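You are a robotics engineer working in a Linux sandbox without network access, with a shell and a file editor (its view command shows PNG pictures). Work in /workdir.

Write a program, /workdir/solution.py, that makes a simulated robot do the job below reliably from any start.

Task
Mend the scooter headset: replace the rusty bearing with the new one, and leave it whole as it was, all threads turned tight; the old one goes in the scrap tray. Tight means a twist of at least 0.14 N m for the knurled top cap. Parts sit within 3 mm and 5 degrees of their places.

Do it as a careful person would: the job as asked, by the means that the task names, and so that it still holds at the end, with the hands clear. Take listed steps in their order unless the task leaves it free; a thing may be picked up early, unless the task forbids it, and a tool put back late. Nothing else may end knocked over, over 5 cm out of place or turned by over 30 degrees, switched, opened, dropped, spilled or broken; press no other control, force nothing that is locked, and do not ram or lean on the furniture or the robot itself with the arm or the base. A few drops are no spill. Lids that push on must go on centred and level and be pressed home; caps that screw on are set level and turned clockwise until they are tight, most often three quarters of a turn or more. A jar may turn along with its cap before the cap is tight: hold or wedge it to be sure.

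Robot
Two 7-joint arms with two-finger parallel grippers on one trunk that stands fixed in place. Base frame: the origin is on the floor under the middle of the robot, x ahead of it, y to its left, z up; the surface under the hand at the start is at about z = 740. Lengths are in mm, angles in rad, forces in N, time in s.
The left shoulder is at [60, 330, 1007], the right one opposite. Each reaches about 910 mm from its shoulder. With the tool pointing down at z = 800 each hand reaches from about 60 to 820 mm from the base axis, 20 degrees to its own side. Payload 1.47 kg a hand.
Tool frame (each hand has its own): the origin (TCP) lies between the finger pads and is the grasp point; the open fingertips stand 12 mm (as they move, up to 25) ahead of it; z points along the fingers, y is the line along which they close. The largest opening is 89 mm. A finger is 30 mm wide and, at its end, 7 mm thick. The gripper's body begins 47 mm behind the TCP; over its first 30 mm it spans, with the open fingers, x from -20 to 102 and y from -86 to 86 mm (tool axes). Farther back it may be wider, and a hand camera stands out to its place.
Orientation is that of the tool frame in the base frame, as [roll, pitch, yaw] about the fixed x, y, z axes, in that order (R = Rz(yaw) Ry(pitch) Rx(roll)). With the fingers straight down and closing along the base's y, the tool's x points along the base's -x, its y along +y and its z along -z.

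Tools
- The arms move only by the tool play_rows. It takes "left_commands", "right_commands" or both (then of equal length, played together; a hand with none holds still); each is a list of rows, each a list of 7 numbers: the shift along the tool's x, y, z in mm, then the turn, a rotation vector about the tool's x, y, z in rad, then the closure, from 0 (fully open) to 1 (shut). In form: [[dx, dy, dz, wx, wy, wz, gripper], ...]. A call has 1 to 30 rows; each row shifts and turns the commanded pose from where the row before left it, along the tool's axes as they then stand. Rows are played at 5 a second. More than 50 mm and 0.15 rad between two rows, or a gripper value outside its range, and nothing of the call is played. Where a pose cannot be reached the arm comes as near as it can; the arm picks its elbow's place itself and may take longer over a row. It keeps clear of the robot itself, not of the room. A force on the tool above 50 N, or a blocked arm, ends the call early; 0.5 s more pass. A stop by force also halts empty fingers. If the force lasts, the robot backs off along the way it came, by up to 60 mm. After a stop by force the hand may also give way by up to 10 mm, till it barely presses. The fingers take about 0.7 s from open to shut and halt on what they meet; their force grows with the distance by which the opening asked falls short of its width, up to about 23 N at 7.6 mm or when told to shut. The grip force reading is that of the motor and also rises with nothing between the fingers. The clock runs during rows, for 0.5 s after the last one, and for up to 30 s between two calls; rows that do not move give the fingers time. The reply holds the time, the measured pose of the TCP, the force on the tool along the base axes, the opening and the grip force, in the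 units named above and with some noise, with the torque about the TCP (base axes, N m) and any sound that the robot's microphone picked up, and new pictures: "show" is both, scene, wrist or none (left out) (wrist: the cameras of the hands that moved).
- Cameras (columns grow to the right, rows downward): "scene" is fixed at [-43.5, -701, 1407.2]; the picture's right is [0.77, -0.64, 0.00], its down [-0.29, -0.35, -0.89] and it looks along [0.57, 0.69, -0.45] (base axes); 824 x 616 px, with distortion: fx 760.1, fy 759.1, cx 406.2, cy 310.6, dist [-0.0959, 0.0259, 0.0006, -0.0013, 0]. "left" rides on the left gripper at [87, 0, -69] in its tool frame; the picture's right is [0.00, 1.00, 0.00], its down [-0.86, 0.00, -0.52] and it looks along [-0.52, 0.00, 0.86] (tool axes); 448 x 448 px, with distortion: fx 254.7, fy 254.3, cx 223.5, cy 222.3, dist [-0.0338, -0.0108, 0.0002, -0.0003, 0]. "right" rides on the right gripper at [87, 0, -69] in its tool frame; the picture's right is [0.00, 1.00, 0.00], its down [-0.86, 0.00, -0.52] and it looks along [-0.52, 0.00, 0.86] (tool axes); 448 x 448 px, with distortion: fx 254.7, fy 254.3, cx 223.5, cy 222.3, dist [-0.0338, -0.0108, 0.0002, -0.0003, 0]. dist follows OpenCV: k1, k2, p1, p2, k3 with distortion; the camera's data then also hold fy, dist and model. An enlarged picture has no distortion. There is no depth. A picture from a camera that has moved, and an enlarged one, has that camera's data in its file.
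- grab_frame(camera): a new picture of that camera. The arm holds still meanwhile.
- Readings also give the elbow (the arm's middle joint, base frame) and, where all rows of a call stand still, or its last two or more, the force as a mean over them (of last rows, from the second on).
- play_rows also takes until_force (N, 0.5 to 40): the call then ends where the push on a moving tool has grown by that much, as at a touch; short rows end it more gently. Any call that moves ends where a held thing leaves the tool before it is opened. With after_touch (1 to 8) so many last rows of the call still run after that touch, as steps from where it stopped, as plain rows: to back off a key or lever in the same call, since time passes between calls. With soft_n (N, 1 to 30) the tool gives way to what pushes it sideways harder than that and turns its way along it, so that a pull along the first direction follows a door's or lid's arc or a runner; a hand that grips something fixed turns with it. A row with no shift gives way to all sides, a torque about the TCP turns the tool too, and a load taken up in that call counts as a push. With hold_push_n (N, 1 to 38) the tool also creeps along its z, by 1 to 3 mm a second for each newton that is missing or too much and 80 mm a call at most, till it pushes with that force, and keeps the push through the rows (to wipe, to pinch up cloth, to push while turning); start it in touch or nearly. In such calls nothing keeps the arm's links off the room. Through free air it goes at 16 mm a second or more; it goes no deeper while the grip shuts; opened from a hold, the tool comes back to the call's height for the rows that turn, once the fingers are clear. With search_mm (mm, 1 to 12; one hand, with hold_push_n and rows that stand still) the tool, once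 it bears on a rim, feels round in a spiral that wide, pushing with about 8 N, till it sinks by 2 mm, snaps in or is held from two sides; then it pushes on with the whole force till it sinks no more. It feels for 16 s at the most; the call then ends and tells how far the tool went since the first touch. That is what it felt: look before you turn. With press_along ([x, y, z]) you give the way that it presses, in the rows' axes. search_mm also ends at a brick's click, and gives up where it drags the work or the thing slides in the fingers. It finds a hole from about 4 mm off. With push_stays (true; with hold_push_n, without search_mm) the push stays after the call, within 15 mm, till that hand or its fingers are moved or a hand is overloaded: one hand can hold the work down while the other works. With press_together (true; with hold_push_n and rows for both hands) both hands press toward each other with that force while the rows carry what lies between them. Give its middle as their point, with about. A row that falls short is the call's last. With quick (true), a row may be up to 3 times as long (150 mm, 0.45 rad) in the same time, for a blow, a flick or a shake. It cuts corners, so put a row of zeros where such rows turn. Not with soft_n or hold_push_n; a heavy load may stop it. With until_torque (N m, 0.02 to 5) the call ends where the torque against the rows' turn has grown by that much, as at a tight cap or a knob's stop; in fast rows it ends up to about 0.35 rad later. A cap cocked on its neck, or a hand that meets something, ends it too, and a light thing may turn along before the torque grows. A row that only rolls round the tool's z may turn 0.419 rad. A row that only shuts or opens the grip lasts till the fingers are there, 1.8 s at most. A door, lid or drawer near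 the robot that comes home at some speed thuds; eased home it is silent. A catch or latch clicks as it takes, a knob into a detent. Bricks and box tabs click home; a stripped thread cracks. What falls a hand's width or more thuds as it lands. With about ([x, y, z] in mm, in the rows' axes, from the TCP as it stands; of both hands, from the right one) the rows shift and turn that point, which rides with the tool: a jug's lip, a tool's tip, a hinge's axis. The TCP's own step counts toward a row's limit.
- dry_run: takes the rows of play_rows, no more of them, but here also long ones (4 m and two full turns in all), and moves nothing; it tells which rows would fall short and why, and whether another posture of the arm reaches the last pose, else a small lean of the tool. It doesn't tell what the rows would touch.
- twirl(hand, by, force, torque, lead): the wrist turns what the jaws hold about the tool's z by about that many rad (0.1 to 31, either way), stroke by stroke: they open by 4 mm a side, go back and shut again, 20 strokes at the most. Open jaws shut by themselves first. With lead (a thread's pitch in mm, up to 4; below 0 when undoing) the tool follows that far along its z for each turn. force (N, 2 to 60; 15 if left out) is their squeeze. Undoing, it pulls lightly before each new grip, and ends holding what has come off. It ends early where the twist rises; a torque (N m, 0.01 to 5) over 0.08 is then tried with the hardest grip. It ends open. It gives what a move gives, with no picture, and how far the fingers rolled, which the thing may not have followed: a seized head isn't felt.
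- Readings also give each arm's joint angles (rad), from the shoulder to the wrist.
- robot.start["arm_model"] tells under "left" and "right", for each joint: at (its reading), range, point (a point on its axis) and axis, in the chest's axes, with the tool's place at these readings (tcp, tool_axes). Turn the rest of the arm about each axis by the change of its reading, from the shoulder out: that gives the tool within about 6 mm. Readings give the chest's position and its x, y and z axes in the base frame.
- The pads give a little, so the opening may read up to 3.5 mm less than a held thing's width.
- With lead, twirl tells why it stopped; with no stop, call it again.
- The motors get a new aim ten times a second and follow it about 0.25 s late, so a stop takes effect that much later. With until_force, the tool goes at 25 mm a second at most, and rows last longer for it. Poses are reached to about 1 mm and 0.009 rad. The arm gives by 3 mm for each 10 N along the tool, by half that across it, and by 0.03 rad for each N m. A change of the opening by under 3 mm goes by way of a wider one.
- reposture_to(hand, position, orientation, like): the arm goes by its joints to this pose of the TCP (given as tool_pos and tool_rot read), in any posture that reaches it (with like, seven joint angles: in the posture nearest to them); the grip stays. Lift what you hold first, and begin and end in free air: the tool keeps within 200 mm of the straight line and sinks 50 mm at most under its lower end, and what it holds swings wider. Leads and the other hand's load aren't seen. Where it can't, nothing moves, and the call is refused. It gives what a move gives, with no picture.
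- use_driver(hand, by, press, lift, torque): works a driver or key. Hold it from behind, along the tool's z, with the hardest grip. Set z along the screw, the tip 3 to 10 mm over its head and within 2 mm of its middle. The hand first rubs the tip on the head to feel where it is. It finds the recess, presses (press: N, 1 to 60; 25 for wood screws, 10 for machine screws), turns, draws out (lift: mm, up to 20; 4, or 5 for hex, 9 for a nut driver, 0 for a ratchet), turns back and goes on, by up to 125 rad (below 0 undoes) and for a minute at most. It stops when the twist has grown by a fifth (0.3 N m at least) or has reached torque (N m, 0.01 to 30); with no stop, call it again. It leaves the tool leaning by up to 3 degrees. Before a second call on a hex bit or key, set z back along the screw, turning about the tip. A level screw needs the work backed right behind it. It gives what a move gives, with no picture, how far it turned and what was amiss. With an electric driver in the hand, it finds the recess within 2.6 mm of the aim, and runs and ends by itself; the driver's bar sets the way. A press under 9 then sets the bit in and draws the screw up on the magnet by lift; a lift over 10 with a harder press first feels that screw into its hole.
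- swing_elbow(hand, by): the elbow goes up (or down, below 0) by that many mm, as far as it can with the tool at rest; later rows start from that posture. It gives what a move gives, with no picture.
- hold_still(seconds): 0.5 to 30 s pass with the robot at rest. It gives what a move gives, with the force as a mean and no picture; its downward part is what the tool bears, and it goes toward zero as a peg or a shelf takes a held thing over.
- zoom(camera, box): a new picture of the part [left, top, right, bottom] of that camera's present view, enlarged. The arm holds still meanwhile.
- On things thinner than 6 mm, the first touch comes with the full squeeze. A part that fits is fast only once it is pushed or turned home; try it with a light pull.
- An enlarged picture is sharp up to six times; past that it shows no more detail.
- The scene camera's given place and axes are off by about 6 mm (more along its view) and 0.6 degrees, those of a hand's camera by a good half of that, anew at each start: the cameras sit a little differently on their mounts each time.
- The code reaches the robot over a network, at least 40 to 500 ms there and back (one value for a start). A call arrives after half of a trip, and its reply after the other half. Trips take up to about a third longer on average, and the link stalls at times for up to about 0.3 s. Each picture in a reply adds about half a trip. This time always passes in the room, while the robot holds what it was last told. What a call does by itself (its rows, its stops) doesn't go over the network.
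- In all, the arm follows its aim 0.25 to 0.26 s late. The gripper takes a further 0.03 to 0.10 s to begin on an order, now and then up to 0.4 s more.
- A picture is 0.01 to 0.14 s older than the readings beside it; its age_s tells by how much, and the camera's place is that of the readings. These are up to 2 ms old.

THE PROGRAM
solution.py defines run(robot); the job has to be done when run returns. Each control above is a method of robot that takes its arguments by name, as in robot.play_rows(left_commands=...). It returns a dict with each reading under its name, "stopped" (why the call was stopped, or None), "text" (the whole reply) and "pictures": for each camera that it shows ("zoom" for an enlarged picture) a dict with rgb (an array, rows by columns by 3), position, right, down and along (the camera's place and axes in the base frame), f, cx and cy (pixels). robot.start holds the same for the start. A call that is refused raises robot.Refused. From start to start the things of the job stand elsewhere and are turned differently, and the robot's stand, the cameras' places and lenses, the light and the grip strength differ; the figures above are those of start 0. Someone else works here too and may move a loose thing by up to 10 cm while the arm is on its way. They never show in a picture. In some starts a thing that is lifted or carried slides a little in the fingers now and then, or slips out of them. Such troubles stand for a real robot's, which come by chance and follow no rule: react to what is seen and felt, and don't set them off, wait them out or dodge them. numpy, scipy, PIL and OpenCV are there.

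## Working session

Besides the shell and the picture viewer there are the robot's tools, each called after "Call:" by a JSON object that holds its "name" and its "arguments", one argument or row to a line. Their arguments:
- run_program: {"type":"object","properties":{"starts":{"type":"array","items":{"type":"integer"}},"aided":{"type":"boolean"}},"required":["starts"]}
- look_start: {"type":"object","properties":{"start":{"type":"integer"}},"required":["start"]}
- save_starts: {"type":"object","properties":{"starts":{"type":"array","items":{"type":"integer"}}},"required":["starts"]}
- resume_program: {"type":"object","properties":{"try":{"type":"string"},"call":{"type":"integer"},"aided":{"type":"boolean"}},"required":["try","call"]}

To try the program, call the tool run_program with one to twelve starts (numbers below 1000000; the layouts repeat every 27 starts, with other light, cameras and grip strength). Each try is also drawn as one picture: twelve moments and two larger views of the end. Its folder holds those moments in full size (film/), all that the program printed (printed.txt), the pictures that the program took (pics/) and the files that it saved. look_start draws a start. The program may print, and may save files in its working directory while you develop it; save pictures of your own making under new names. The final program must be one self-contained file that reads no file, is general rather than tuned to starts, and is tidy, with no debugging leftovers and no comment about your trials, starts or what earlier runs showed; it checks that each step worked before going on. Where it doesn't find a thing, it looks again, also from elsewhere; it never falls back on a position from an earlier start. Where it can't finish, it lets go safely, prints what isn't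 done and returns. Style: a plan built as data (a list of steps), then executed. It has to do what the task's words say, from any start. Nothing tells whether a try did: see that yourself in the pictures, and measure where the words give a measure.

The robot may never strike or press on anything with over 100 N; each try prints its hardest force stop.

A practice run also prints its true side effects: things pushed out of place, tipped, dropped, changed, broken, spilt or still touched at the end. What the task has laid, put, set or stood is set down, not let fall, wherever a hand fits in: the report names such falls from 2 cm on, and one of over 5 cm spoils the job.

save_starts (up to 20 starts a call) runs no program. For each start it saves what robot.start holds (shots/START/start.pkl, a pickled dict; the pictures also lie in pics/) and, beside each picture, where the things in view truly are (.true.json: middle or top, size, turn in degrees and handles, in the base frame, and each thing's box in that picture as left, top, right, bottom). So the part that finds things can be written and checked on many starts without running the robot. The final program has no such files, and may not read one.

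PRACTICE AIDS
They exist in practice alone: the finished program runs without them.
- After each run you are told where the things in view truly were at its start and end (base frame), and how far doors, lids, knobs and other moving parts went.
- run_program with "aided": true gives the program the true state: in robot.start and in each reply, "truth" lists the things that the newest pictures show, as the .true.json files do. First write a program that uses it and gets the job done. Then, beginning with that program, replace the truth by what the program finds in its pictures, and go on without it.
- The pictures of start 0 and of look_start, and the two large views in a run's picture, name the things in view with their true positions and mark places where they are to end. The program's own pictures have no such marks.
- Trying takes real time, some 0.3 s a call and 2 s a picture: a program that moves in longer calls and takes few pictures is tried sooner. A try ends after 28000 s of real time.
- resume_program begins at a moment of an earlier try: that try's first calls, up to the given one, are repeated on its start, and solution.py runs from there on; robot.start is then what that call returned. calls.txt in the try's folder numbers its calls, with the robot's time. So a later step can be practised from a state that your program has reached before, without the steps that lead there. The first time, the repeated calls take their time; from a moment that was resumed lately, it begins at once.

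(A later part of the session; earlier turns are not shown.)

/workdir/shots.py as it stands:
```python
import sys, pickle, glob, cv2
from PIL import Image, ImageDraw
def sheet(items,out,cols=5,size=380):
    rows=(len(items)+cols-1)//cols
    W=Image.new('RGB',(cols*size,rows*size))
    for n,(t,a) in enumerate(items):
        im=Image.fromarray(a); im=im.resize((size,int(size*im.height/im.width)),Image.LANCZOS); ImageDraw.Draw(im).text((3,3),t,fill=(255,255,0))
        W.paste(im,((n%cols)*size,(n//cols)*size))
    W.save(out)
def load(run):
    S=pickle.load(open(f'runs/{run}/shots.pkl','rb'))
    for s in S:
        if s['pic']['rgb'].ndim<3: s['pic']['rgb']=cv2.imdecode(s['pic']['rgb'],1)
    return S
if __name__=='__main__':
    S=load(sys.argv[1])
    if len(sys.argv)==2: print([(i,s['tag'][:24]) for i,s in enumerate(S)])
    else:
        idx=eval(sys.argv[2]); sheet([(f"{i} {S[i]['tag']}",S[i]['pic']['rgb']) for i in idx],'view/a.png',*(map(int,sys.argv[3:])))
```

Call:
{"name": "run_program", "arguments": {
  "starts": [0,1,3,5,9,11,13,15,18,19,24,25],
  "aided": true
}}

```text
start 0: the program ran to its end; ended at 1088 s after 502 calls; force stops 0; side effects: none; picture: runs/015_start0/film.png
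truly, at the start (base frame, mm): new bearing middle [311.0, 166.0, 766.0], turned -90.0 degrees; black dust cover middle [471.0, 16.0, 993.0], turned -90.0 degrees; gold headset spacer middle [471.0, 16.0, 1004.0], turned -90.0 degrees; purple headset spacer middle [471.0, 16.0, 1013.0], turned -90.0 degrees; orange bar clamp middle [471.0, 11.0, 1038.0], turned -90.0 degrees; knurled top cap middle [471.0, 16.0, 1059.0], turned -90.0 degrees; rusty bearing middle [471.0, 16.0, 981.0], turned -90.0 degrees; scrap tray top [450.0, 174.0, 756.0], turned -149.0 degrees; teal scooter middle [471.0, -194.0, 906.0], turned -90.0 degrees
truly, at the end (base frame, mm): new bearing middle [469.0, 17.0, 981.0], turned -89.0 degrees; black dust cover middle [470.0, 17.0, 993.0], turned -88.0 degrees; gold headset spacer middle [470.0, 16.0, 1003.0], turned -89.0 degrees; purple headset spacer middle [470.0, 17.0, 1013.0], turned -89.0 degrees; orange bar clamp middle [470.0, 11.0, 1038.0], turned -90.0 degrees; knurled top cap middle [470.0, 17.0, 1059.0], turned 27.0 degrees; rusty bearing middle [450.0, 174.0, 760.0], turned 156.0 degrees; scrap tray top [450.0, 174.0, 756.0], turned -149.0 degrees; teal scooter middle [471.0, -193.0, 906.0], turned -90.0 degrees
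The headset is mended.
calls 502 pics 76 t 1087.9

start 1: the program ran to its end; ended at 518 s after 278 calls; force stops 0; side effects: customer scooter is still touched; head bearing is still touched; picture: runs/015_start1/film.png
truly, at the start (base frame, mm): new bearing middle [361.0, 116.0, 766.0], turned -90.0 degrees; black dust cover middle [521.0, -34.0, 993.0], turned -90.0 degrees; gold headset spacer middle [521.0, -34.0, 1004.0], turned -90.0 degrees; purple headset spacer middle [521.0, -34.0, 1013.0], turned -90.0 degrees; orange bar clamp middle [521.0, -39.0, 1038.0], turned -90.0 degrees; knurled top cap middle [521.0, -34.0, 1059.0], turned -90.0 degrees; rusty bearing middle [521.0, -34.0, 981.0], turned -90.0 degrees; scrap tray top [478.0, 123.0, 756.0], turned -154.0 degrees; teal scooter middle [521.0, -244.0, 906.0], turned -90.0 degrees
truly, at the end (base frame, mm): new bearing middle [522.0, -33.0, 984.0], turned -34.0 degrees; blue centring ring middle [372.0, -204.0, 756.0], turned -90.0 degrees; black dust cover middle [374.0, -323.0, 757.0], turned -88.0 degrees; gold headset spacer middle [370.0, 48.0, 757.0], turned -90.0 degrees; purple headset spacer middle [369.0, -262.0, 757.0], turned -90.0 degrees; orange bar clamp middle [370.0, -41.0, 772.0], turned -89.0 degrees; knurled top cap middle [370.0, 198.0, 765.0], turned 16.0 degrees; rusty bearing middle [479.0, 123.0, 760.0], turned 146.0 degrees; scrap tray top [478.0, 123.0, 756.0], turned -154.0 degrees; teal scooter middle [522.0, -244.0, 906.0], turned -90.0 degrees; repair board middle [446.0, -114.0, 787.0], turned -90.0 degrees; scrap tray middle [478.0, 123.0, 764.0], turned 26.0 degrees; headset leaflet middle [786.0, -212.0, 873.0], turned -92.0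 degrees
  ! call 276 t517.5 thread_on:new<fit:new: the new bearing does not go down to its seat
  ! call 277 t517.5 see_in_hand:new<take:new: the new bearing does not sit right in the fingers
  ! call 278 t517.5 see_in_hand:new<take:new: the new bearing does not sit right in the fingers
Could not fit the new bearing.
calls 278 pics 51 t 517.5

start 3: the program ran to its end; ended at 952 s after 468 calls; force stops 0; side effects: none; picture: runs/015_start3/film.png
truly, at the start (base frame, mm): new bearing middle [461.0, 116.0, 766.0], turned -90.0 degrees; black dust cover middle [621.0, -34.0, 993.0], turned -90.0 degrees; gold headset spacer middle [621.0, -34.0, 1004.0], turned -90.0 degrees; purple headset spacer middle [621.0, -34.0, 1013.0], turned -90.0 degrees; orange bar clamp middle [621.0, -39.0, 1038.0], turned -90.0 degrees; knurled top cap middle [621.0, -34.0, 1059.0], turned -90.0 degrees; rusty bearing middle [621.0, -34.0, 981.0], turned -90.0 degrees; scrap tray top [606.0, 176.0, 756.0], turned 90.0 degrees; teal scooter middle [621.0, -244.0, 906.0], turned -90.0 degrees
truly, at the end (base frame, mm): new bearing middle [622.0, -33.0, 981.0], turned -91.0 degrees; black dust cover middle [622.0, -33.0, 993.0], turned -92.0 degrees; gold headset spacer middle [622.0, -33.0, 1003.0], turned -92.0 degrees; purple headset spacer middle [622.0, -33.0, 1013.0], turned -91.0 degrees; orange bar clamp middle [622.0, -39.0, 1038.0], turned -91.0 degrees; knurled top cap middle [622.0, -33.0, 1059.0], turned 23.0 degrees; rusty bearing middle [607.0, 176.0, 760.0], turned -160.0 degrees; scrap tray top [606.0, 177.0, 756.0], turned 90.0 degrees; teal scooter middle [622.0, -243.0, 906.0], turned -90.0 degrees
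The headset is mended.
calls 468 pics 76 t 952.1

start 5: the program ran to its end; ended at 841 s after 424 calls; force stops 0; side effects: none; picture: runs/015_start5/film.png
truly, at the start (base frame, mm): new bearing middle [311.0, 166.0, 766.0], turned -90.0 degrees; black dust cover middle [471.0, 16.0, 993.0], turned -90.0 degrees; gold headset spacer middle [471.0, 16.0, 1004.0], turned -90.0 degrees; purple headset spacer middle [471.0, 16.0, 1013.0], turned -90.0 degrees; orange bar clamp middle [471.0, 11.0, 1038.0], turned -90.0 degrees; knurled top cap middle [471.0, 16.0, 1059.0], turned -90.0 degrees; rusty bearing middle [471.0, 16.0, 981.0], turned -90.0 degrees; scrap tray top [439.0, 169.0, 756.0], turned 10.0 degrees
truly, at the end (base frame, mm): new bearing middle [471.0, 17.0, 981.0], turned -90.0 degrees; black dust cover middle [471.0, 16.0, 993.0], turned -92.0 degrees; gold headset spacer middle [471.0, 16.0, 1004.0], turned -90.0 degrees; purple headset spacer middle [471.0, 16.0, 1014.0], turned -89.0 degrees; orange bar clamp middle [295.0, 69.0, 771.0], turned -51.0 degrees; knurled top cap middle [322.0, 250.0, 765.0], turned 12.0 degrees; rusty bearing middle [439.0, 170.0, 760.0], turned -165.0 degrees; scrap tray top [439.0, 169.0, 756.0], turned 10.0 degrees; teal scooter middle [471.0, -194.0, 906.0], turned -90.0 degrees; headset leaflet middle [772.0, -219.0, 873.0], turned -100.0 degrees; repair board middle [396.0, -64.0, 787.0], turned -90.0 degrees
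  ! call 396 t795.8 pick_up:bar<take:bar: the bar clamp slipped out of the fingers
  ! call 411 t821.4 travel:bar<fit:bar: the bar clamp slipped out of the fingers
  ! call 424 t840.5 search:bar<locate:bar: the bar clamp is not to be seen
Could not fit the bar clamp.
calls 424 pics 80 t 840.5

start 9: the program ran to its end; ended at 669 s after 386 calls; force stops 0; side effects: none; picture: runs/015_start9/film.png
truly, at the start (base frame, mm): new bearing middle [311.0, 166.0, 766.0], turned -90.0 degrees; black dust cover middle [471.0, 16.0, 993.0], turned -90.0 degrees; gold headset spacer middle [471.0, 16.0, 1004.0], turned -90.0 degrees; purple headset spacer middle [471.0, 16.0, 1013.0], turned -90.0 degrees; orange bar clamp middle [471.0, 11.0, 1038.0], turned -90.0 degrees; knurled top cap middle [471.0, 16.0, 1059.0], turned -90.0 degrees; rusty bearing middle [471.0, 16.0, 981.0], turned -90.0 degrees; scrap tray top [303.0, 22.0, 756.0], turned 103.0 degrees; teal scooter middle [471.0, -194.0, 906.0], turned -90.0 degrees
truly, at the end (base frame, mm): new bearing middle [471.0, 16.0, 981.0], turned -89.0 degrees; black dust cover middle [471.0, 16.0, 993.0], turned -73.0 degrees; gold headset spacer middle [471.0, 16.0, 1004.0], turned -89.0 degrees; purple headset spacer middle [319.0, 299.0, 757.0], turned -91.0 degrees; orange bar clamp middle [328.0, -342.0, 772.0], turned -90.0 degrees; knurled top cap middle [319.0, 242.0, 765.0], turned 13.0 degrees; rusty bearing middle [303.0, 21.0, 760.0], turned -176.0 degrees; scrap tray top [303.0, 22.0, 756.0], turned 103.0 degrees; teal scooter middle [471.0, -194.0, 906.0], turned -90.0 degrees; headset leaflet middle [768.0, -136.0, 873.0], turned -86.0 degrees; repair board middle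 [396.0, -64.0, 787.0], turned -90.0 degrees
  ! call 356 t628.2 travel:purple<fit:purple: the purple spacer slipped out of the fingers
  ! call 373 t652.8 travel:purple<fit:purple: the purple spacer slipped out of the fingers
  ! call 386 t668.6 search:purple<locate:purple: the purple spacer is not to be seen
Could not fit the purple spacer.
calls 386 pics 77 t 668.6

start 11: the program ran to its end; ended at 944 s after 503 calls; force stops 0; side effects: none; picture: runs/015_start11/film.png
truly, at the start (base frame, mm): new bearing middle [411.0, 216.0, 766.0], turned -90.0 degrees; black dust cover middle [571.0, 66.0, 993.0], turned -90.0 degrees; gold headset spacer middle [571.0, 66.0, 1004.0], turned -90.0 degrees; purple headset spacer middle [571.0, 66.0, 1013.0], turned -90.0 degrees; orange bar clamp middle [571.0, 61.0, 1038.0], turned -90.0 degrees; knurled top cap middle [571.0, 67.0, 1059.0], turned -90.0 degrees; rusty bearing middle [571.0, 66.0, 981.0], turned -90.0 degrees; scrap tray top [556.0, 276.0, 756.0], turned 90.0 degrees; teal scooter middle [571.0, -144.0, 906.0], turned -90.0 degrees
truly, at the end (base frame, mm): new bearing middle [572.0, 67.0, 981.0], turned -91.0 degrees; black dust cover middle [572.0, 67.0, 993.0], turned -94.0 degrees; gold headset spacer middle [572.0, 67.0, 1003.0], turned -88.0 degrees; purple headset spacer middle [572.0, 67.0, 1013.0], turned -91.0 degrees; orange bar clamp middle [572.0, 61.0, 1038.0], turned -90.0 degrees; knurled top cap middle [572.0, 67.0, 1059.0], turned 27.0 degrees; rusty bearing middle [557.0, 276.0, 760.0], turned -155.0 degrees; scrap tray top [556.0, 276.0, 756.0], turned 90.0 degrees; teal scooter middle [571.0, -143.0, 906.0], turned -90.0 degrees
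  ! call 276 t521.9 close_on:centring<pick_up:centring: the fingers did not close on the centring ring
The headset is mended.
calls 503 pics 85 t 943.7

start 13: the program ran to its end; ended at 597 s after 340 calls; force stops 2, the hardest at 53 N; side effects: customer scooter is still touched; picture: runs/015_start13/film.png
truly, at the start (base frame, mm): new bearing middle [361.0, 116.0, 766.0], turned -90.0 degrees; black dust cover middle [521.0, -34.0, 993.0], turned -90.0 degrees; gold headset spacer middle [521.0, -34.0, 1004.0], turned -90.0 degrees; purple headset spacer middle [521.0, -34.0, 1013.0], turned -90.0 degrees; orange bar clamp middle [521.0, -39.0, 1038.0], turned -90.0 degrees; knurled top cap middle [521.0, -34.0, 1059.0], turned -90.0 degrees; rusty bearing middle [521.0, -34.0, 981.0], turned -90.0 degrees; scrap tray top [348.0, -30.0, 756.0], turned -131.0 degrees; teal scooter middle [521.0, -244.0, 906.0], turned -90.0 degrees
truly, at the end (base frame, mm): new bearing middle [518.0, -34.0, 981.0], turned -91.0 degrees; blue centring ring middle [518.0, -34.0, 987.0], turned -90.0 degrees; black dust cover middle [464.0, -342.0, 757.0], turned -92.0 degrees; gold headset spacer middle [373.0, -147.0, 757.0], turned -90.0 degrees; purple headset spacer middle [377.0, -325.0, 757.0], turned -89.0 degrees; orange bar clamp middle [372.0, -256.0, 772.0], turned -88.0 degrees; knurled top cap middle [366.0, 193.0, 765.0], turned 13.0 degrees; rusty bearing middle [346.0, -31.0, 760.0], turned 164.0 degrees; scrap tray top [348.0, -30.0, 756.0], turned -131.0 degrees; teal scooter middle [519.0, -244.0, 906.0], turned -90.0 degrees; repair board middle [446.0, -114.0, 787.0], turned -90.0 degrees; headset leaflet middle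 [803.0, -256.0, 873.0], turned -100.0 degrees; scrap tray middle [348.0, -30.0, 764.0], turned 49.0 degrees; teal t-shirt middle [776.0, -638.0, 775.0], its own corners (two of the hem, then the upper outer ends) [[781.0, -557.0, 742.0], [799.0, -633.0, 741.0], [678.0, -654.0, 741.0], [849.0, -577.0, 743.0]], the middle of its top edge [724.0, -730.0, 742.0], 17% lying open
  ! call 330 t582.1 close_on:dust<pick_up:dust: the fingers did not close on the dust cover
  ! call 336 t591.9 travel:dust<locate:dust: the arm was stopped (stopped in row 23 (right hand): the force on the tool passed its limi
  ! call 340 t596.8 travel:dust<locate:dust: the arm was stopped (stopped in row 5 (right hand): the force on the tool passed its limit
Could not fit the dust cover.
calls 340 pics 58 t 596.8

start 15: the program ran to its end; ended at 982 s after 459 calls; force stops 0; side effects: none; picture: runs/015_start15/film.png
truly, at the start (base frame, mm): new bearing middle [461.0, 116.0, 766.0], turned -90.0 degrees; black dust cover middle [621.0, -34.0, 993.0], turned -90.0 degrees; gold headset spacer middle [621.0, -34.0, 1004.0], turned -90.0 degrees; purple headset spacer middle [621.0, -34.0, 1013.0], turned -90.0 degrees; orange bar clamp middle [621.0, -39.0, 1038.0], turned -90.0 degrees; knurled top cap middle [621.0, -34.0, 1059.0], turned -90.0 degrees; rusty bearing middle [621.0, -34.0, 981.0], turned -90.0 degrees; scrap tray top [623.0, 102.0, 756.0], turned 173.0 degrees
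truly, at the end (base frame, mm): new bearing middle [622.0, -33.0, 981.0], turned -91.0 degrees; black dust cover middle [622.0, -33.0, 993.0], turned -91.0 degrees; gold headset spacer middle [622.0, -34.0, 1003.0], turned -91.0 degrees; purple headset spacer middle [622.0, -33.0, 1013.0], turned -90.0 degrees; orange bar clamp middle [622.0, -39.0, 1038.0], turned -90.0 degrees; knurled top cap middle [622.0, -34.0, 1059.0], turned 28.0 degrees; rusty bearing middle [625.0, 101.0, 760.0], turned 177.0 degrees; scrap tray top [623.0, 102.0, 756.0], turned 173.0 degrees; teal scooter middle [622.0, -244.0, 906.0], turned -90.0 degrees
  ! call 454 t972.8 check_headset: the top cap does not sit down on the clamp
The headset is mended.
calls 459 pics 78 t 981.5

start 18: the program ran to its end; ended at 938 s after 519 calls; force stops 0; side effects: none; picture: runs/015_start18/film.png
truly, at the start (base frame, mm): new bearing middle [411.0, 216.0, 766.0], turned -90.0 degrees; black dust cover middle [571.0, 66.0, 993.0], turned -90.0 degrees; gold headset spacer middle [571.0, 66.0, 1004.0], turned -90.0 degrees; purple headset spacer middle [571.0, 66.0, 1013.0], turned -90.0 degrees; orange bar clamp middle [571.0, 61.0, 1038.0], turned -90.0 degrees; knurled top cap middle [571.0, 66.0, 1059.0], turned -90.0 degrees; rusty bearing middle [571.0, 66.0, 981.0], turned -90.0 degrees; scrap tray top [419.0, 48.0, 756.0], turned 38.0 degrees
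truly, at the end (base frame, mm): new bearing middle [572.0, 67.0, 981.0], turned -87.0 degrees; black dust cover middle [572.0, 67.0, 993.0], turned -92.0 degrees; gold headset spacer middle [572.0, 67.0, 1004.0], turned -92.0 degrees; purple headset spacer middle [572.0, 67.0, 1013.0], turned -92.0 degrees; orange bar clamp middle [572.0, 61.0, 1038.0], turned -92.0 degrees; knurled top cap middle [572.0, 67.0, 1059.0], turned -171.0 degrees; rusty bearing middle [421.0, 49.0, 760.0], turned -89.0 degrees; scrap tray top [419.0, 49.0, 756.0], turned 38.0 degrees; teal scooter middle [572.0, -143.0, 906.0], turned -90.0 degrees
The headset is mended.
calls 519 pics 79 t 938.3

start 19: the program ran to its end; ended at 927 s after 473 calls; force stops 0; side effects: none; picture: runs/015_start19/film.png
truly, at the start (base frame, mm): new bearing middle [361.0, 216.0, 766.0], turned -90.0 degrees; black dust cover middle [521.0, 66.0, 993.0], turned -90.0 degrees; gold headset spacer middle [521.0, 66.0, 1004.0], turned -90.0 degrees; purple headset spacer middle [521.0, 66.0, 1013.0], turned -90.0 degrees; orange bar clamp middle [521.0, 61.0, 1038.0], turned -90.0 degrees; knurled top cap middle [521.0, 66.0, 1059.0], turned -90.0 degrees; rusty bearing middle [521.0, 66.0, 981.0], turned -90.0 degrees; scrap tray top [481.0, 244.0, 756.0], turned -15.0 degrees; teal scooter middle [521.0, -144.0, 906.0], turned -90.0 degrees
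truly, at the end (base frame, mm): new bearing middle [520.0, 66.0, 981.0], turned -34.0 degrees; black dust cover middle [520.0, 66.0, 993.0], turned -89.0 degrees; gold headset spacer middle [520.0, 66.0, 1003.0], turned -89.0 degrees; purple headset spacer middle [520.0, 66.0, 1013.0], turned -89.0 degrees; orange bar clamp middle [520.0, 60.0, 1038.0], turned -87.0 degrees; knurled top cap middle [520.0, 66.0, 1059.0], turned 21.0 degrees; rusty bearing middle [481.0, 243.0, 760.0], turned -110.0 degrees; scrap tray top [481.0, 244.0, 756.0], turned -15.0 degrees; teal scooter middle [520.0, -144.0, 906.0], turned -90.0 degrees
  ! call 287 t558.7 pick_up:dust<take:dust: the dust cover slipped out of the fingers
The headset is mended.
calls 473 pics 82 t 926.6

start 24: the program ran to its end; ended at 576 s after 275 calls; force stops 0; side effects: none; picture: runs/015_start24/film.png
truly, at the start (base frame, mm): new bearing middle [411.0, 166.0, 766.0], turned -90.0 degrees; black dust cover middle [571.0, 16.0, 993.0], turned -90.0 degrees; gold headset spacer middle [571.0, 16.0, 1004.0], turned -90.0 degrees; purple headset spacer middle [571.0, 16.0, 1013.0], turned -90.0 degrees; orange bar clamp middle [571.0, 11.0, 1038.0], turned -90.0 degrees; knurled top cap middle [571.0, 17.0, 1059.0], turned -90.0 degrees; rusty bearing middle [571.0, 16.0, 981.0], turned -90.0 degrees; scrap tray top [418.0, -31.0, 756.0], turned 89.0 degrees
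truly, at the end (base frame, mm): new bearing middle [568.0, 17.0, 981.0], turned -90.0 degrees; blue centring ring middle [420.0, 236.0, 756.0], turned -90.0 degrees; black dust cover middle [424.0, -364.0, 757.0], turned -92.0 degrees; gold headset spacer middle [423.0, -295.0, 757.0], turned -90.0 degrees; purple headset spacer middle [422.0, -232.0, 757.0], turned -90.0 degrees; orange bar clamp middle [422.0, -160.0, 772.0], turned -90.0 degrees; knurled top cap middle [421.0, 95.0, 765.0], turned 23.0 degrees; rusty bearing middle [420.0, -31.0, 760.0], turned -175.0 degrees; scrap tray top [418.0, -31.0, 756.0], turned 89.0 degrees; teal scooter middle [570.0, -194.0, 906.0], turned -90.0 degrees; repair board middle [496.0, -64.0, 787.0], turned -90.0 degrees; scrap tray middle [418.0, -31.0, 764.0], turned -91.0 degrees; headset leaflet middle [860.0, -158.0, 873.0], turned -109.0 degrees
  ! call 271 t570.5 fit:new: the new bearing is not seen at its seat
  ! call 273 t572.9 pull_off:new<take:new: the new bearing is not on top of the stack
  ! call 275 t575.2 pull_off:new<take:new: the new bearing is not on top of the stack
Could not fit the new bearing.
calls 275 pics 52 t 575.2

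start 25: the program ran to its end; ended at 1023 s after 512 calls; force stops 0; side effects: none; picture: runs/015_start25/film.png
truly, at the start (base frame, mm): new bearing middle [311.0, 166.0, 766.0], turned -90.0 degrees; black dust cover middle [471.0, 16.0, 993.0], turned -90.0 degrees; gold headset spacer middle [471.0, 16.0, 1004.0], turned -90.0 degrees; purple headset spacer middle [471.0, 16.0, 1013.0], turned -90.0 degrees; orange bar clamp middle [471.0, 11.0, 1038.0], turned -90.0 degrees; knurled top cap middle [471.0, 16.0, 1059.0], turned -90.0 degrees; rusty bearing middle [471.0, 16.0, 981.0], turned -90.0 degrees; scrap tray top [300.0, 58.0, 756.0], turned -171.0 degrees; teal scooter middle [471.0, -194.0, 906.0], turned -90.0 degrees
truly, at the end (base frame, mm): new bearing middle [470.0, 16.0, 981.0], turned -90.0 degrees; black dust cover middle [471.0, 16.0, 993.0], turned -76.0 degrees; gold headset spacer middle [471.0, 16.0, 1004.0], turned -90.0 degrees; purple headset spacer middle [471.0, 15.0, 1013.0], turned -90.0 degrees; orange bar clamp middle [471.0, 10.0, 1038.0], turned -90.0 degrees; knurled top cap middle [471.0, 16.0, 1059.0], turned 21.0 degrees; rusty bearing middle [300.0, 60.0, 760.0], turned -89.0 degrees; scrap tray top [300.0, 57.0, 756.0], turned -171.0 degrees; teal scooter middle [471.0, -194.0, 906.0], turned -90.0 degrees
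The headset is mended.
calls 512 pics 75 t 1023.2
```

```bash
cd /workdir; cat > lg.py <<'E'
import sys,re
run,a,b=sys.argv[1],int(sys.argv[2]),int(sys.argv[3]); on=False
for l in open(f'runs/{run}/log.txt'):
    m=re.match(r'(\d+) ',l)
    if m: on=a<=int(m.group(1))<=b
    if on:
        l=l.replace('np.float64','').replace("'until_force': ",'uf').replace("'until_torque': ",'ut').replace(' (right hand)','').replace('the force on the tool changed by as much as was asked','FORCE')
        l=re.sub(r"; the commanded pose now.*",'',l)
        if len(sys.argv)<5: l=re.sub(r' q\[[^]]*\]','',l)
        print(l.rstrip()[:230].replace(', ',','))
E
python3 lg.py 015_start1 255 278; echo; python3 lg.py 015_start24 254 275
```

```text
255 t484.8 close_on:new<pick_up:new 3  p[355.3,112.8,790.0] h35.1 w41.4 F[-0.2,0.08,-0.09] T0.02
256 t486.4 pick_up:new<take:new 5  p[354.4,113.8,814.7] h35.1 w41.4 F[0.28,-0.1,0.08] T0.0
257 PIC 47 see_in_hand:new<take:new
      fit_circles [359.32,117.56,795.19] d[-0.4,0.1,2.6] share 0.72
258 t490.9 travel:new<fit:new 17  p[409.9,-81.1,1160.4] h90.1 w41.4 F[0.08,-0.62,-0.38] T-0.01
259 t491.7 travel:new<fit:new reposture_to  p[409.0,-80.2,1159.2] h90.1 w41.4 F[0.6,0.4,-0.2] T-0.03
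260 t492.7 travel:new<fit:new 2  p[409.0,-80.3,1159.2] h90.1 w41.4 F[-0.02,0.3,-0.2] T-0.01
261 t494.8 travel:new<fit:new 7  p[521.1,-37.5,1112.4] h90.4 w41.4 F[0.39,0.09,-0.23] T-0.02
262 t496.0 thread_on:new<fit:new 3  p[518.8,-40.4,1092.3] h90.2 w41.4 F[0.09,0.08,-0.76] T0.0
263 PIC 48 see_in_hand:new<thread_on:new
      fit_circles [517.97,-33.76,1072.97] d[-0.8,0.4,2.8] share 0.75
      fit_circles [519.8,-33.42,1056.74] d[0.5,0.2,-0.0] share 0.71
264 t497.7 thread_on:new<fit:new 3  p[520.0,-39.9,1086.1] h90.3 w41.4 F[-0.05,-0.18,-0.61] T-0.04
265 t498.9 thread_on:new<fit:new 3  p[520.9,-40.7,1087.2] h90.3 w41.4 F[0.03,-0.17,-0.23] T0.01
266 t500.1 thread_on:new<fit:new 3  p[520.9,-40.7,1087.8] h90.2 w41.4 F[-0.04,0.32,-0.21] T0.01
267 t501.3 thread_on:new<fit:new 3  p[519.5,-40.7,1087.9] h90.2 w41.4 F[-0.18,-0.1,-0.05] T0.0
268 t503.6 thread_on:new<fit:new 8 {uf3.5} p[522.2,-39.9,1075.7] h90.2 w41.4 F[-0.23,-0.06,-0.51] T-0.02
269 t508.4 thread_on:new<fit:new 21 {uf6} p[518.3,-40.8,1007.8] h90.2 w41.4 F[-0.57,-1.19,5.91] T0.02 ["stopped in row 21: FORCE
270 t509.5 thread_on:new<fit:new 2  p[518.3,-40.8,1007.8] h90.2 w41.4 F[-0.48,-0.24,0.29] T-0.01
271 t510.8 thread_on:new<fit:new 4 {uf7} p[520.8,-40.3,1007.5] h90.4 w41.4 F[-0.1,-0.1,1.2] T0.04 ["stopped in row 3: FORCE
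272 t511.8 thread_on:new<fit:new 2  p[520.9,-40.2,1007.5] h90.4 w41.4 F[0.03,-0.2,-0.17] T0.03
273 t513.2 thread_on:new<fit:new 4 {uf8} p[521.5,-40.3,1007.3] h90.4 w41.4 F[-1.54,-0.52,6.82] T-0.01
274 t514.7 thread_on:new<fit:new 4 {uf9} p[521.4,-40.2,1007.4] h89.9 w41.4 F[-1.8,-0.75,13.88] T0.03
275 t516.1 thread_on:new<fit:new 4 {uf10} p[521.1,-40.2,1007.3] h90.5 w41.4 F[-2.56,-0.17,20.39] T-0.05
276 t517.5 thread_on:new<fit:new 4 {uf12} p[522.5,-39.9,1007.5] h90.6 w41.4 F[-4.12,-2.08,28.81] T0.0
!!! the new bearing does not go down to its seat
277 PIC 49 see_in_hand:new<take:new
      fit_circles [520.68,-27.64,993.72] d[-1.7,5.9,8.3] share 0.16
!!! the new bearing does not sit right in the fingers
278 PIC 50 see_in_hand:new<take:new
      fit_circles [520.65,-27.55,993.48] d[-1.7,6.0,8.1] share 0.16
!!! the new bearing does not sit right in the fingers

254 t539.2 close_on:new<pick_up:new 3  p[412.6,158.8,793.8] h90.1 w59.6 F[-0.09,-0.07,0.12] T-0.02
255 t540.6 close_on:new<pick_up:new 3  p[412.5,159.9,792.3] h90.1 w59.6 F[-0.09,0.05,-0.27] T0.01
256 t542.4 close_on:new<pick_up:new 3  p[412.6,159.7,792.3] h90.2 w41.7 F[-0.22,0.13,-0.03] T-0.01
257 t544.2 pick_up:new<take:new 5  p[411.1,158.5,818.4] h90.2 w41.7 F[-0.26,-0.13,-0.25] T0.02
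258 PIC 47 see_in_hand:new<take:new
      fit_circles [412.53,164.63,797.15] d[1.5,-0.2,0.8] share 0.78
259 t549.1 travel:new<fit:new 17  p[577.0,10.7,1112.7] h90.4 w41.7 F[-0.02,0.1,-0.32] T-0.01
260 t550.6 thread_on:new<fit:new 3  p[570.6,10.3,1094.7] h90.3 w41.7 F[0.14,-0.03,-0.65] T-0.01
261 PIC 48 see_in_hand:new<thread_on:new
      fit_circles [572.23,16.57,1073.33] d[1.5,0.1,0.8] share 0.79
      fit_circles [572.57,16.37,1057.07] d[0.1,0.0,-0.0] share 0.72
262 t552.6 thread_on:new<fit:new 3  p[570.3,10.7,1089.5] h90.9 w41.7 F[-0.39,0.04,-0.36] T0.01
263 t554.1 thread_on:new<fit:new 3  p[569.8,9.8,1089.7] h90.2 w41.7 F[-0.27,0.02,-0.36] T0.01
264 t555.5 thread_on:new<fit:new 3  p[569.8,10.1,1090.2] h90.6 w41.7 F[-0.08,-0.11,-0.08] T-0.01
265 t556.9 thread_on:new<fit:new 3  p[570.4,10.6,1090.2] h90.7 w41.7 F[0.38,0.2,-0.05] T0.04
266 t559.4 thread_on:new<fit:new 8 {uf3.5} p[570.9,9.2,1078.0] h90.2 w41.7 F[0.1,0.0,-0.27] T-0.03
267 t564.4 thread_on:new<fit:new 21 {uf6} p[570.4,10.4,1007.4] h90.2 w41.7 F[-0.32,0.33,3.1] T0.02
268 t566.0 fit:new 3  p[570.4,10.5,1004.8] h90.3 w59.6 F[-0.02,0.14,0.8] T-0.02
269 t568.5 fit:new 8  p[570.2,9.7,1113.8] h90.2 w59.6 F[0.18,-0.03,0.38] T0.0
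270 t570.5 travel:purple<shows_on_top:new 6  p[574.9,-38.2,1116.2] h90.7 w59.6 F[-0.08,-0.17,-0.15] T0.0
271 PIC 49 shows_on_top:new<fit:new
      fit_circles [571.04,15.06,1057.07] d[-1.5,-1.3,0.0] share 0.14
!!! the new bearing is not seen at its seat
272 t572.9 travel:purple<shows_on_top:new 5  p[572.3,-40.1,1114.7] h90.6 w59.6 F[-0.4,-0.05,-0.26] T0.0
273 PIC 50 shows_on_top:new<pull_off:new
      fit_circles [570.62,16.42,1057.07] d[-2.0,0.0,0.0] share 0.19
!!! the new bearing is not on top of the stack
274 t575.2 travel:purple<shows_on_top:new 5  p[573.1,-40.8,1114.8] h90.6 w59.6 F[-0.21,0.51,0.04] T0.03
275 PIC 51 shows_on_top:new<pull_off:new
      fit_circles [570.55,16.4,1057.07] d[-2.0,0.0,0.0] share 0.20
!!! the new bearing is not on top of the stack
```

```bash
cd /workdir; python3 lg.py 015_start5 384 424; echo; python3 lg.py 015_start9 345 386
```

```text
384 t774.7 fit:purple 6  p[472.9,8.8,1109.9] h90.3 w53.2 F[-0.27,-0.43,0.41] T-0.02
385 t776.7 travel:purple<shows_on_top:purple 6  p[470.2,-37.5,1115.5] h89.6 w53.2 F[-0.12,-0.11,0.2] T0.0
386 PIC 67 shows_on_top:purple<fit:purple
      fit_circles [470.21,16.6,1056.57] d[0.7,0.0,0.0] share 0.85
387 t778.8 pick_up:bar<take:bar 3  p[470.3,-37.5,1115.5] h89.6 w58.4 F[-0.05,-0.06,-0.18] T-0.02
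388 t782.7 travel:bar<locate:bar 15  p[317.4,48.0,837.8] h90.2 w58.4 F[0.1,-0.09,-0.6] T-0.01
389 PIC 68 locate:bar<pick_up:bar
      spot_ring bar clamp [319.2,55.9,791.6] d[0.0,0.0,0.0] score 0.89
      fit_circles [319.41,55.99,791.17] d[0.2,0.1,-0.4] share 0.74
390 t784.6 close_on:bar<pick_up:bar 3  p[317.4,48.1,838.0] h90.2 w58.4 F[0.05,0.2,-0.05] T0.06
391 t787.4 close_on:bar<pick_up:bar 6 {uf8} p[317.9,48.9,799.4] h90.2 w58.4 F[-0.07,0.24,-0.09] T-0.01
392 t788.8 close_on:bar<pick_up:bar 3  p[318.8,49.7,798.6] h89.6 w58.4 F[-0.1,0.03,-0.17] T0.01
393 t790.2 close_on:bar<pick_up:bar 3  p[319.0,50.0,799.6] h90.1 w58.4 F[-0.18,-0.03,-0.24] T0.01
394 t791.6 close_on:bar<pick_up:bar 3  p[319.9,49.1,799.6] h90.1 w58.4 F[0.25,0.29,0.02] T0.01
395 t793.4 close_on:bar<pick_up:bar 3  p[320.1,49.0,799.9] h90.2 w40.1 F[0.11,0.04,0.41] T0.0
396 t795.8 pick_up:bar<take:bar 5  p[319.7,48.9,824.4] h90.2 w0.0 F[-0.13,-0.03,-0.09] T-0.01 ['stopped in row 5: the held thing left the tool; the commanded pose is now the measured one']
!!! the bar clamp slipped out of the fingers
397 t797.6 pick_up:bar<take:bar 3  p[319.7,48.9,824.4] h90.2 w58.3 F[-0.07,0.22,-0.14] T-0.01
398 t801.4 travel:purple<overlook 15  p[359.9,-51.8,1147.7] h90.2 w58.3 F[-0.36,-0.53,-0.08] T-0.01
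399 PIC 69 overlook<search:bar
      spot_ring bar clamp [320.2,60.6,795.6] d[-80.0,124.0,0.0] score 0.46
400 PIC 70 search:bar<locate:bar
      spot_ring bar clamp [320.2,60.6,795.6] d[0.0,0.0,0.0] score 0.64
401 t806.0 travel:bar<locate:bar 13  p[325.4,53.8,838.5] h89.9 w58.3 F[0.21,0.12,-0.34] T-0.01
402 PIC 71 locate:bar<pick_up:bar
      spot_ring bar clamp [318.2,64.6,795.6] d[-2.0,4.0,0.0] score 0.83
      fit_circles [317.47,64.54,791.49] d[-0.7,-0.1,-4.1] share 0.87
403 t807.9 close_on:bar<pick_up:bar 3  p[325.5,53.9,838.8] h89.8 w58.3 F[-0.06,-0.1,0.29] T0.0
404 t810.7 close_on:bar<pick_up:bar 7 {uf8} p[313.4,60.1,799.4] h89.8 w58.3 F[0.28,0.12,0.04] T0.01
405 t812.1 close_on:bar<pick_up:bar 3  p[316.1,58.3,798.9] h90.1 w58.3 F[0.14,0.15,0.38] T0.03
406 t813.6 close_on:bar<pick_up:bar 3  p[316.1,58.4,799.0] h90.2 w58.3 F[0.11,-0.11,0.04] T0.01
407 t815.0 close_on:bar<pick_up:bar 3  p[317.2,58.7,799.0] h90.2 w58.3 F[0.36,0.07,-0.07] T0.01
408 t816.6 close_on:bar<pick_up:bar 3  p[317.4,58.7,799.2] h89.7 w40.4 F[0.15,0.04,0.22] T0.02
409 t818.5 pick_up:bar<take:bar 5  p[315.9,59.0,824.4] h89.7 w40.4 F[0.16,-0.18,-1.07] T-0.01
410 PIC 72 see_in_hand:bar<take:bar
      fit_circles [314.61,65.0,816.57] d[-1.3,-0.2,-0.3] share 0.90
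411 t821.4 travel:bar<fit:bar 16  p[316.7,57.9,1062.7] h89.8 w0.0 F[-1.6,-0.6,1.4] T-0.06 ['stopped in row 8: the held thing left the tool; the commanded pose is now the measured one']
!!! the bar clamp slipped out of the fingers
412 t823.2 pick_up:bar<take:bar 3  p[316.7,57.7,1057.7] h89.8 w58.2 F[-0.03,0.02,0.12] T0.0
413 t825.8 travel:purple<overlook 9  p[360.8,-50.4,1144.8] h90.1 w58.2 F[-0.11,-0.44,0.04] T0.0
414 PIC 73 overlook<search:bar
      spot_ring bar clamp [542.2,53.6,795.6] d[142.0,117.0,0.0] score 0.12
415 PIC 74 search:bar<locate:bar
      spot_ring bar clamp [542.2,62.6,795.6] d[0.0,9.0,0.0] score 0.07
416 t829.4 travel:purple<overlook 8  p[340.4,83.0,1146.2] h89.9 w58.2 F[0.0,0.49,0.03] T-0.02
417 PIC 75 overlook<search:bar
      spot_ring bar clamp [329.2,78.6,795.6] d[-71.0,142.0,0.0] score 0.01
418 t833.5 travel:purple<overlook 13  p[339.7,-243.7,1142.3] h89.8 w58.2 F[-0.35,-0.31,-0.23] T0.0
419 PIC 76 overlook<search:bar
      spot_ring bar clamp [562.2,211.6,795.6] d[162.0,275.0,0.0] score 0.09
420 PIC 77 search:bar<locate:bar
      spot_ring bar clamp [564.2,221.6,795.6] d[2.0,10.0,0.0] score 0.03
421 t837.5 travel:purple<overlook 9  p[450.6,-119.0,1145.1] h89.8 w58.2 F[0.25,0.31,-0.02] T0.0
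422 PIC 78 overlook<search:bar
      spot_ring bar clamp [799.2,-279.4,795.6] d[399.0,-216.0,0.0] score 0.05
423 t840.5 travel:purple<overlook 8  p[539.8,-238.6,1141.3] h90.1 w58.2 F[0.27,-0.11,0.32] T-0.02
424 PIC 79 overlook<search:bar
      spot_ring bar clamp [777.2,-254.4,795.6] d[377.0,-191.0,0.0] score 0.07
!!! the bar clamp is not to be seen

345 t610.5 travel:purple<shows_on_top:gold 6  p[473.2,-40.1,1114.0] h90.6 w53.2 F[0.12,-0.11,0.16] T-0.02
346 PIC 62 shows_on_top:gold<fit:gold
      fit_circles [471.82,14.78,1056.5] d[0.2,-0.1,-0.0] share 0.82
347 t611.7 pick_up:purple<take:purple 3  p[473.2,-40.0,1114.0] h90.6 w53.2 F[-0.14,0.23,0.08] T0.03
348 t616.3 travel:purple<locate:purple 20  p[314.8,295.2,836.8] h89.9 w53.2 F[0.07,-0.2,0.16] T-0.01
349 PIC 63 locate:purple<pick_up:purple
      spot_ring purple spacer [315.9,303.5,761.2] d[0.0,0.0,0.0] score 0.94
      fit_circles [316.15,303.84,762.28] d[0.3,0.4,1.1] share 0.51
350 t617.6 close_on:purple<pick_up:purple 3  p[314.9,295.3,837.0] h89.9 w53.2 F[-0.08,-0.04,0.01] T0.02
351 t620.8 close_on:purple<pick_up:purple 8 {uf8} p[315.8,297.4,779.4] h89.9 w53.2 F[-0.33,0.03,-0.03] T0.01
352 t621.9 close_on:purple<pick_up:purple 3  p[316.1,297.6,781.3] h90.2 w53.2 F[0.25,-0.15,0.1] T-0.01
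353 t623.4 close_on:purple<pick_up:purple 3  p[316.2,297.6,781.3] h90.2 w35.2 F[0.07,0.03,0.08] T-0.01
354 t625.0 pick_up:purple<take:purple 5  p[315.8,298.2,806.0] h90.2 w35.2 F[-0.02,0.02,-0.2] T0.02
355 PIC 64 see_in_hand:purple<take:purple
      fit_circles [315.92,304.45,787.02] d[0.0,-0.3,1.0] share 0.65
356 t628.2 travel:purple<fit:purple 19  p[329.5,220.7,1124.8] h89.8 w0.0 F[1.7,-2.2,1.1] T0.05 ['heard: thud','stopped in row 12: the held thing left the tool; the commanded pose is now the measured one']
!!! the purple spacer slipped out of the fingers
357 t629.7 pick_up:purple<take:purple 3  p[326.5,224.4,1120.3] h90.3 w52.9 F[-0.02,0.04,0.03] T-0.03
358 t632.6 travel:purple<overlook 12  p[361.8,-54.3,1144.7] h90.6 w52.9 F[-0.16,-0.54,-0.07] T-0.01
359 PIC 65 overlook<search:purple
      spot_ring purple spacer [316.0,296.7,765.2] d[-87.0,363.0,0.0] score 0.12
360 PIC 66 search:purple<locate:purple
      spot_ring purple spacer [321.0,297.7,765.2] d[5.0,1.0,0.0] score 0.95
361 t637.4 travel:purple<locate:purple 19  p[322.0,290.8,833.9] h90.3 w52.9 F[0.03,0.49,-0.25] T-0.01
362 PIC 67 locate:purple<pick_up:purple
      spot_ring purple spacer [319.0,301.7,765.2] d[-2.0,4.0,0.0] score 0.90
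      fit_circles [319.31,301.89,759.02] d[0.3,0.2,-6.2] share 0.40
363 t639.1 travel:purple<locate:purple 5  p[318.9,296.0,835.0] h89.9 w52.9 F[0.08,-0.07,0.14] T0.01
364 PIC 68 locate:purple<pick_up:purple
      spot_ring purple spacer [319.3,301.9,761.2] d[0.0,0.0,0.0] score 0.93
      fit_circles [319.51,302.01,756.75] d[0.2,0.1,-4.5] share 0.47
365 t640.4 close_on:purple<pick_up:purple 3  p[318.9,295.9,834.9] h89.9 w52.9 F[-0.01,0.06,-0.15] T0.0
366 t643.7 close_on:purple<pick_up:purple 8 {uf8} p[320.7,295.5,778.5] h89.8 w53.2 F[0.02,-1.06,3.21] T0.03
367 t644.8 close_on:purple<pick_up:purple 3  p[320.4,295.8,778.4] h90.3 w53.2 F[0.59,-2.4,4.11] T-0.02
368 t646.0 close_on:purple<pick_up:purple 3  p[320.2,295.9,778.4] h89.7 w53.2 F[1.16,-0.53,5.36] T0.03
369 t647.1 close_on:purple<pick_up:purple 3  p[319.8,296.3,778.1] h90.2 w53.2 F[0.66,-0.02,5.74] T0.03
370 t648.7 close_on:purple<pick_up:purple 3  p[318.9,295.5,780.0] h90.4 w35.3 F[-0.92,-3.42,9.47] T0.04
371 t650.2 pick_up:purple<take:purple 5  p[318.3,294.9,797.8] h90.2 w35.3 F[0.15,-0.16,0.21] T0.01
372 PIC 69 see_in_hand:purple<take:purple
      fit_circles [318.59,301.06,779.7] d[0.3,-0.3,1.9] share 0.64
373 t652.8 travel:purple<fit:purple 19  p[320.0,293.9,1081.1] h90.2 w0.0 F[-0.1,-0.7,3.3] T-0.05 ['heard: thud','stopped in row 9: the held thing left the tool; the commanded pose is now the measured one']
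!!! the purple spacer slipped out of the fingers
374 t654.3 pick_up:purple<take:purple 3  p[319.6,294.3,1072.4] h90.2 w53.1 F[-0.01,0.0,0.1] T-0.01
375 t657.7 travel:purple<overlook 14  p[361.9,-53.7,1143.3] h91.0 w53.1 F[0.08,-0.47,-0.29] T-0.01
376 PIC 70 overlook<search:purple
      spot_ring purple spacer [322.0,289.7,765.2] d[-81.0,356.0,0.0] score 0.01
377 t660.1 travel:purple<overlook 8  p[341.9,76.8,1145.7] h90.6 w53.1 F[0.47,0.41,0.0] T-0.01
378 PIC 71 overlook<search:purple
      spot_ring purple spacer [-117.0,-586.3,765.2] d[-520.0,-520.0,0.0] score 0.00
379 t663.5 travel:purple<overlook 13  p[345.7,-245.2,1146.1] h90.9 w53.1 F[-0.14,-0.6,-0.23] T0.0
380 PIC 72 overlook<search:purple
      spot_ring purple spacer [-117.0,-586.3,765.2] d[-520.0,-520.0,0.0] score 0.00
381 t666.1 travel:purple<overlook 9  p[453.6,-120.2,1142.5] h90.9 w53.1 F[0.74,0.15,-0.01] T-0.02
382 PIC 73 overlook<search:purple
      spot_ring purple spacer [887.0,-137.3,765.2] d[484.0,-71.0,0.0] score 0.14
383 PIC 74 search:purple<locate:purple
      spot_ring purple spacer [886.0,-131.3,765.2] d[-1.0,6.0,0.0] score 0.10
384 t668.6 travel:purple<overlook 8  p[548.1,-241.0,1146.2] h90.9 w53.1 F[0.2,0.01,0.28] T0.0
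385 PIC 75 overlook<search:purple
      spot_ring purple spacer [821.0,-89.3,765.2] d[418.0,-23.0,0.0] score 0.12
386 PIC 76 search:purple<locate:purple
      spot_ring purple spacer [851.0,-91.3,765.2] d[30.0,-2.0,0.0] score 0.17
!!! the purple spacer is not to be seen
```

```bash
cd /workdir; python3 - <<'E'
from shots import *
A=load('015_start5');B=load('015_start9');C=load('015_start13');D=load('015_start24')
it=[(f'5:{i}',A[i]['pic']['rgb']) for i in (73,75)]+[(f'9:{i}',B[i]['pic']['rgb']) for i in (65,67,70,71)]+[(f'24:49',D[49]['pic']['rgb'])]+[(f'13:{i}',C[i]['pic']['rgb']) for i in (54,55,56)]
sheet(it,'view/a.png',4,448)
E
python3 lg.py 015_start13 305 340
```

```text
305 t541.8 thread_on:centring<fit:centring 3  p[521.2,-42.2,1089.8] h91.1 w36.5 F[0.15,-0.24,-0.05] T0.01
306 t543.0 thread_on:centring<fit:centring 3  p[521.8,-41.5,1091.3] h91.1 w36.5 F[0.16,-0.13,-0.07] T0.02
307 t544.1 thread_on:centring<fit:centring 3  p[521.4,-42.5,1091.1] h91.1 w36.5 F[-0.21,-0.03,0.04] T0.01
308 t546.5 thread_on:centring<fit:centring 9 {uf3.5} p[520.3,-41.9,1078.4] h91.1 w36.5 F[0.07,-0.21,-0.22] T-0.02
309 t550.9 thread_on:centring<fit:centring 19 {uf6} p[521.0,-41.2,1013.9] h91.2 w36.5 F[-0.01,-0.37,3.47] T0.03
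310 t552.2 fit:centring 3  p[520.4,-41.7,1011.1] h91.1 w55.0 F[-0.1,-0.09,0.35] T0.0
311 t554.4 fit:centring 8  p[520.0,-42.2,1114.9] h91.2 w55.0 F[-0.14,0.39,0.25] T0.0
312 t556.1 travel:purple<shows_on_top:centring 6  p[519.9,-91.7,1117.1] h91.1 w55.0 F[0.06,0.1,0.17] T0.0
313 PIC 54 shows_on_top:centring<fit:centring
      fit_circles [519.39,-34.95,1057.37] d[-1.0,-0.4,-0.0] share 0.82
314 t557.6 pick_up:dust<take:dust 3  p[519.9,-91.6,1117.0] h91.1 w65.7 F[-0.05,0.18,-0.26] T-0.04
315 t562.0 travel:dust<locate:dust 19  p[376.2,-394.0,831.7] h84.9 w65.7 F[0.2,-0.1,-0.47] T0.0
316 PIC 55 locate:dust<pick_up:dust
      spot_ring dust cover [377.4,-388.8,763.0] d[0.0,0.0,0.0] score 0.88
      fit_circles [377.55,-389.09,763.31] d[0.2,-0.3,0.3] share 0.91
317 t563.2 close_on:dust<pick_up:dust 3  p[376.2,-394.0,831.8] h84.9 w65.7 F[0.0,-0.14,-0.04] T0.02
318 t566.2 close_on:dust<pick_up:dust 8 {uf8} p[379.8,-394.8,780.0] h85.0 w65.7 F[0.1,0.17,-0.18] T0.0
319 t567.4 close_on:dust<pick_up:dust 3  p[378.2,-393.7,780.7] h85.0 w65.7 F[-0.23,0.18,0.09] T0.03
320 t568.5 close_on:dust<pick_up:dust 3  p[378.0,-394.6,780.7] h85.0 w65.7 F[0.19,-0.16,0.07] T0.05
321 t569.7 close_on:dust<pick_up:dust 3  p[378.0,-394.7,780.6] h85.1 w65.7 F[0.07,-0.07,0.03] T-0.02
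322 t571.5 close_on:dust<pick_up:dust 3  p[378.0,-394.7,780.6] h85.0 w0.4 F[-0.02,0.28,-0.06] T0.0
323 t573.0 close_on:dust<pick_up:dust 3  p[377.6,-394.6,780.5] h85.0 w66.1 F[-0.1,0.14,0.09] T0.0
324 t574.2 close_on:dust<pick_up:dust 3 {uf8} p[377.1,-394.4,780.5] h85.0 w66.1 F[-0.1,0.17,0.11] T-0.01
325 t575.3 close_on:dust<pick_up:dust 3  p[377.0,-394.2,779.5] h85.1 w66.1 F[0.34,-0.03,-0.24] T-0.01
326 t576.5 close_on:dust<pick_up:dust 3  p[376.5,-395.4,780.8] h85.1 w66.1 F[0.06,-0.4,0.03] T0.0
327 t577.6 close_on:dust<pick_up:dust 3  p[376.4,-395.2,779.7] h85.0 w66.1 F[0.03,0.21,-0.32] T-0.01
328 t579.2 close_on:dust<pick_up:dust 3  p[376.2,-394.5,779.9] h85.0 w0.0 F[-0.17,-0.18,0.35] T-0.01
329 t580.9 close_on:dust<pick_up:dust 3  p[376.3,-394.5,779.6] h85.1 w65.8 F[-0.13,0.08,0.11] T-0.03
330 t582.1 close_on:dust<pick_up:dust 3  p[376.1,-393.8,802.8] h85.0 w65.8 F[-0.26,-0.08,0.48] T-0.02
!!! the fingers did not close on the dust cover
331 t583.2 pick_up:dust<take:dust 3  p[376.0,-393.9,802.7] h85.0 w65.8 F[0.06,0.13,0.15] T0.03
332 t584.8 travel:dust<locate:dust 5  p[377.3,-394.7,835.5] h85.0 w65.8 F[-0.05,0.01,0.11] T0.0
333 PIC 56 locate:dust<pick_up:dust
      spot_ring dust cover [377.5,-364.1,763.0] d[0.0,25.0,0.0] score 0.02
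334 PIC 57 locate:dust<pick_up:dust
      spot_ring dust cover [461.5,-343.1,763.0] d[84.0,46.0,0.0] score 0.82
335 t590.0 travel:dust<locate:dust 23  p[474.5,-355.5,868.0] h29.5 w76.0 F[6.61,-10.49,51.8] T-0.09 ['stops so far: 1,the hardest at 53 N','stopped in row 23: the force on the tool passed its limit at 53 N (the readings are 
336 t591.9 travel:dust<locate:dust 2  p[473.4,-354.3,868.5] h29.7 w68.4 F[-9.01,3.63,5.48] T0.18 ['stops so far: 1,the hardest at 53 N']
!!! the arm was stopped (stopped in row 23: the force on the tool passed its limit at 53 N (the readings are from after the stop); the commanded pose is now the measured one)
337 t593.1 pick_up:dust<take:dust 3  p[473.4,-354.3,868.4] h29.7 w68.4 F[-9.31,3.4,5.88] T0.2 ['stops so far: 1,the hardest at 53 N']
338 t594.3 travel:dust<locate:dust 5  p[462.7,-348.4,864.9] h29.4 w67.6 F[-1.7,1.5,2.1] T-0.03 ['stops so far: 1,the hardest at 53 N','stopped in row 4: the held thing left the tool; the commanded pose is now the measured on
339 t595.8 travel:dust<locate:dust 5  p[462.2,-345.2,852.7] h30.4 w69.1 F[-0.34,0.53,29.4] T-0.02 ['stops so far: 2,the hardest at 53 N','stopped in row 5: the force on the tool passed its limit at 50 N (the readings are fro
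340 t596.8 travel:dust<locate:dust 2  p[462.4,-345.2,852.9] h30.0 w68.4 F[-2.43,0.72,3.03] T-0.05 ['stops so far: 2,the hardest at 53 N']
!!! the arm was stopped (stopped in row 5: the force on the tool passed its limit at 50 N (the readings are from after the stop); the commanded pose is now the measured one)
```

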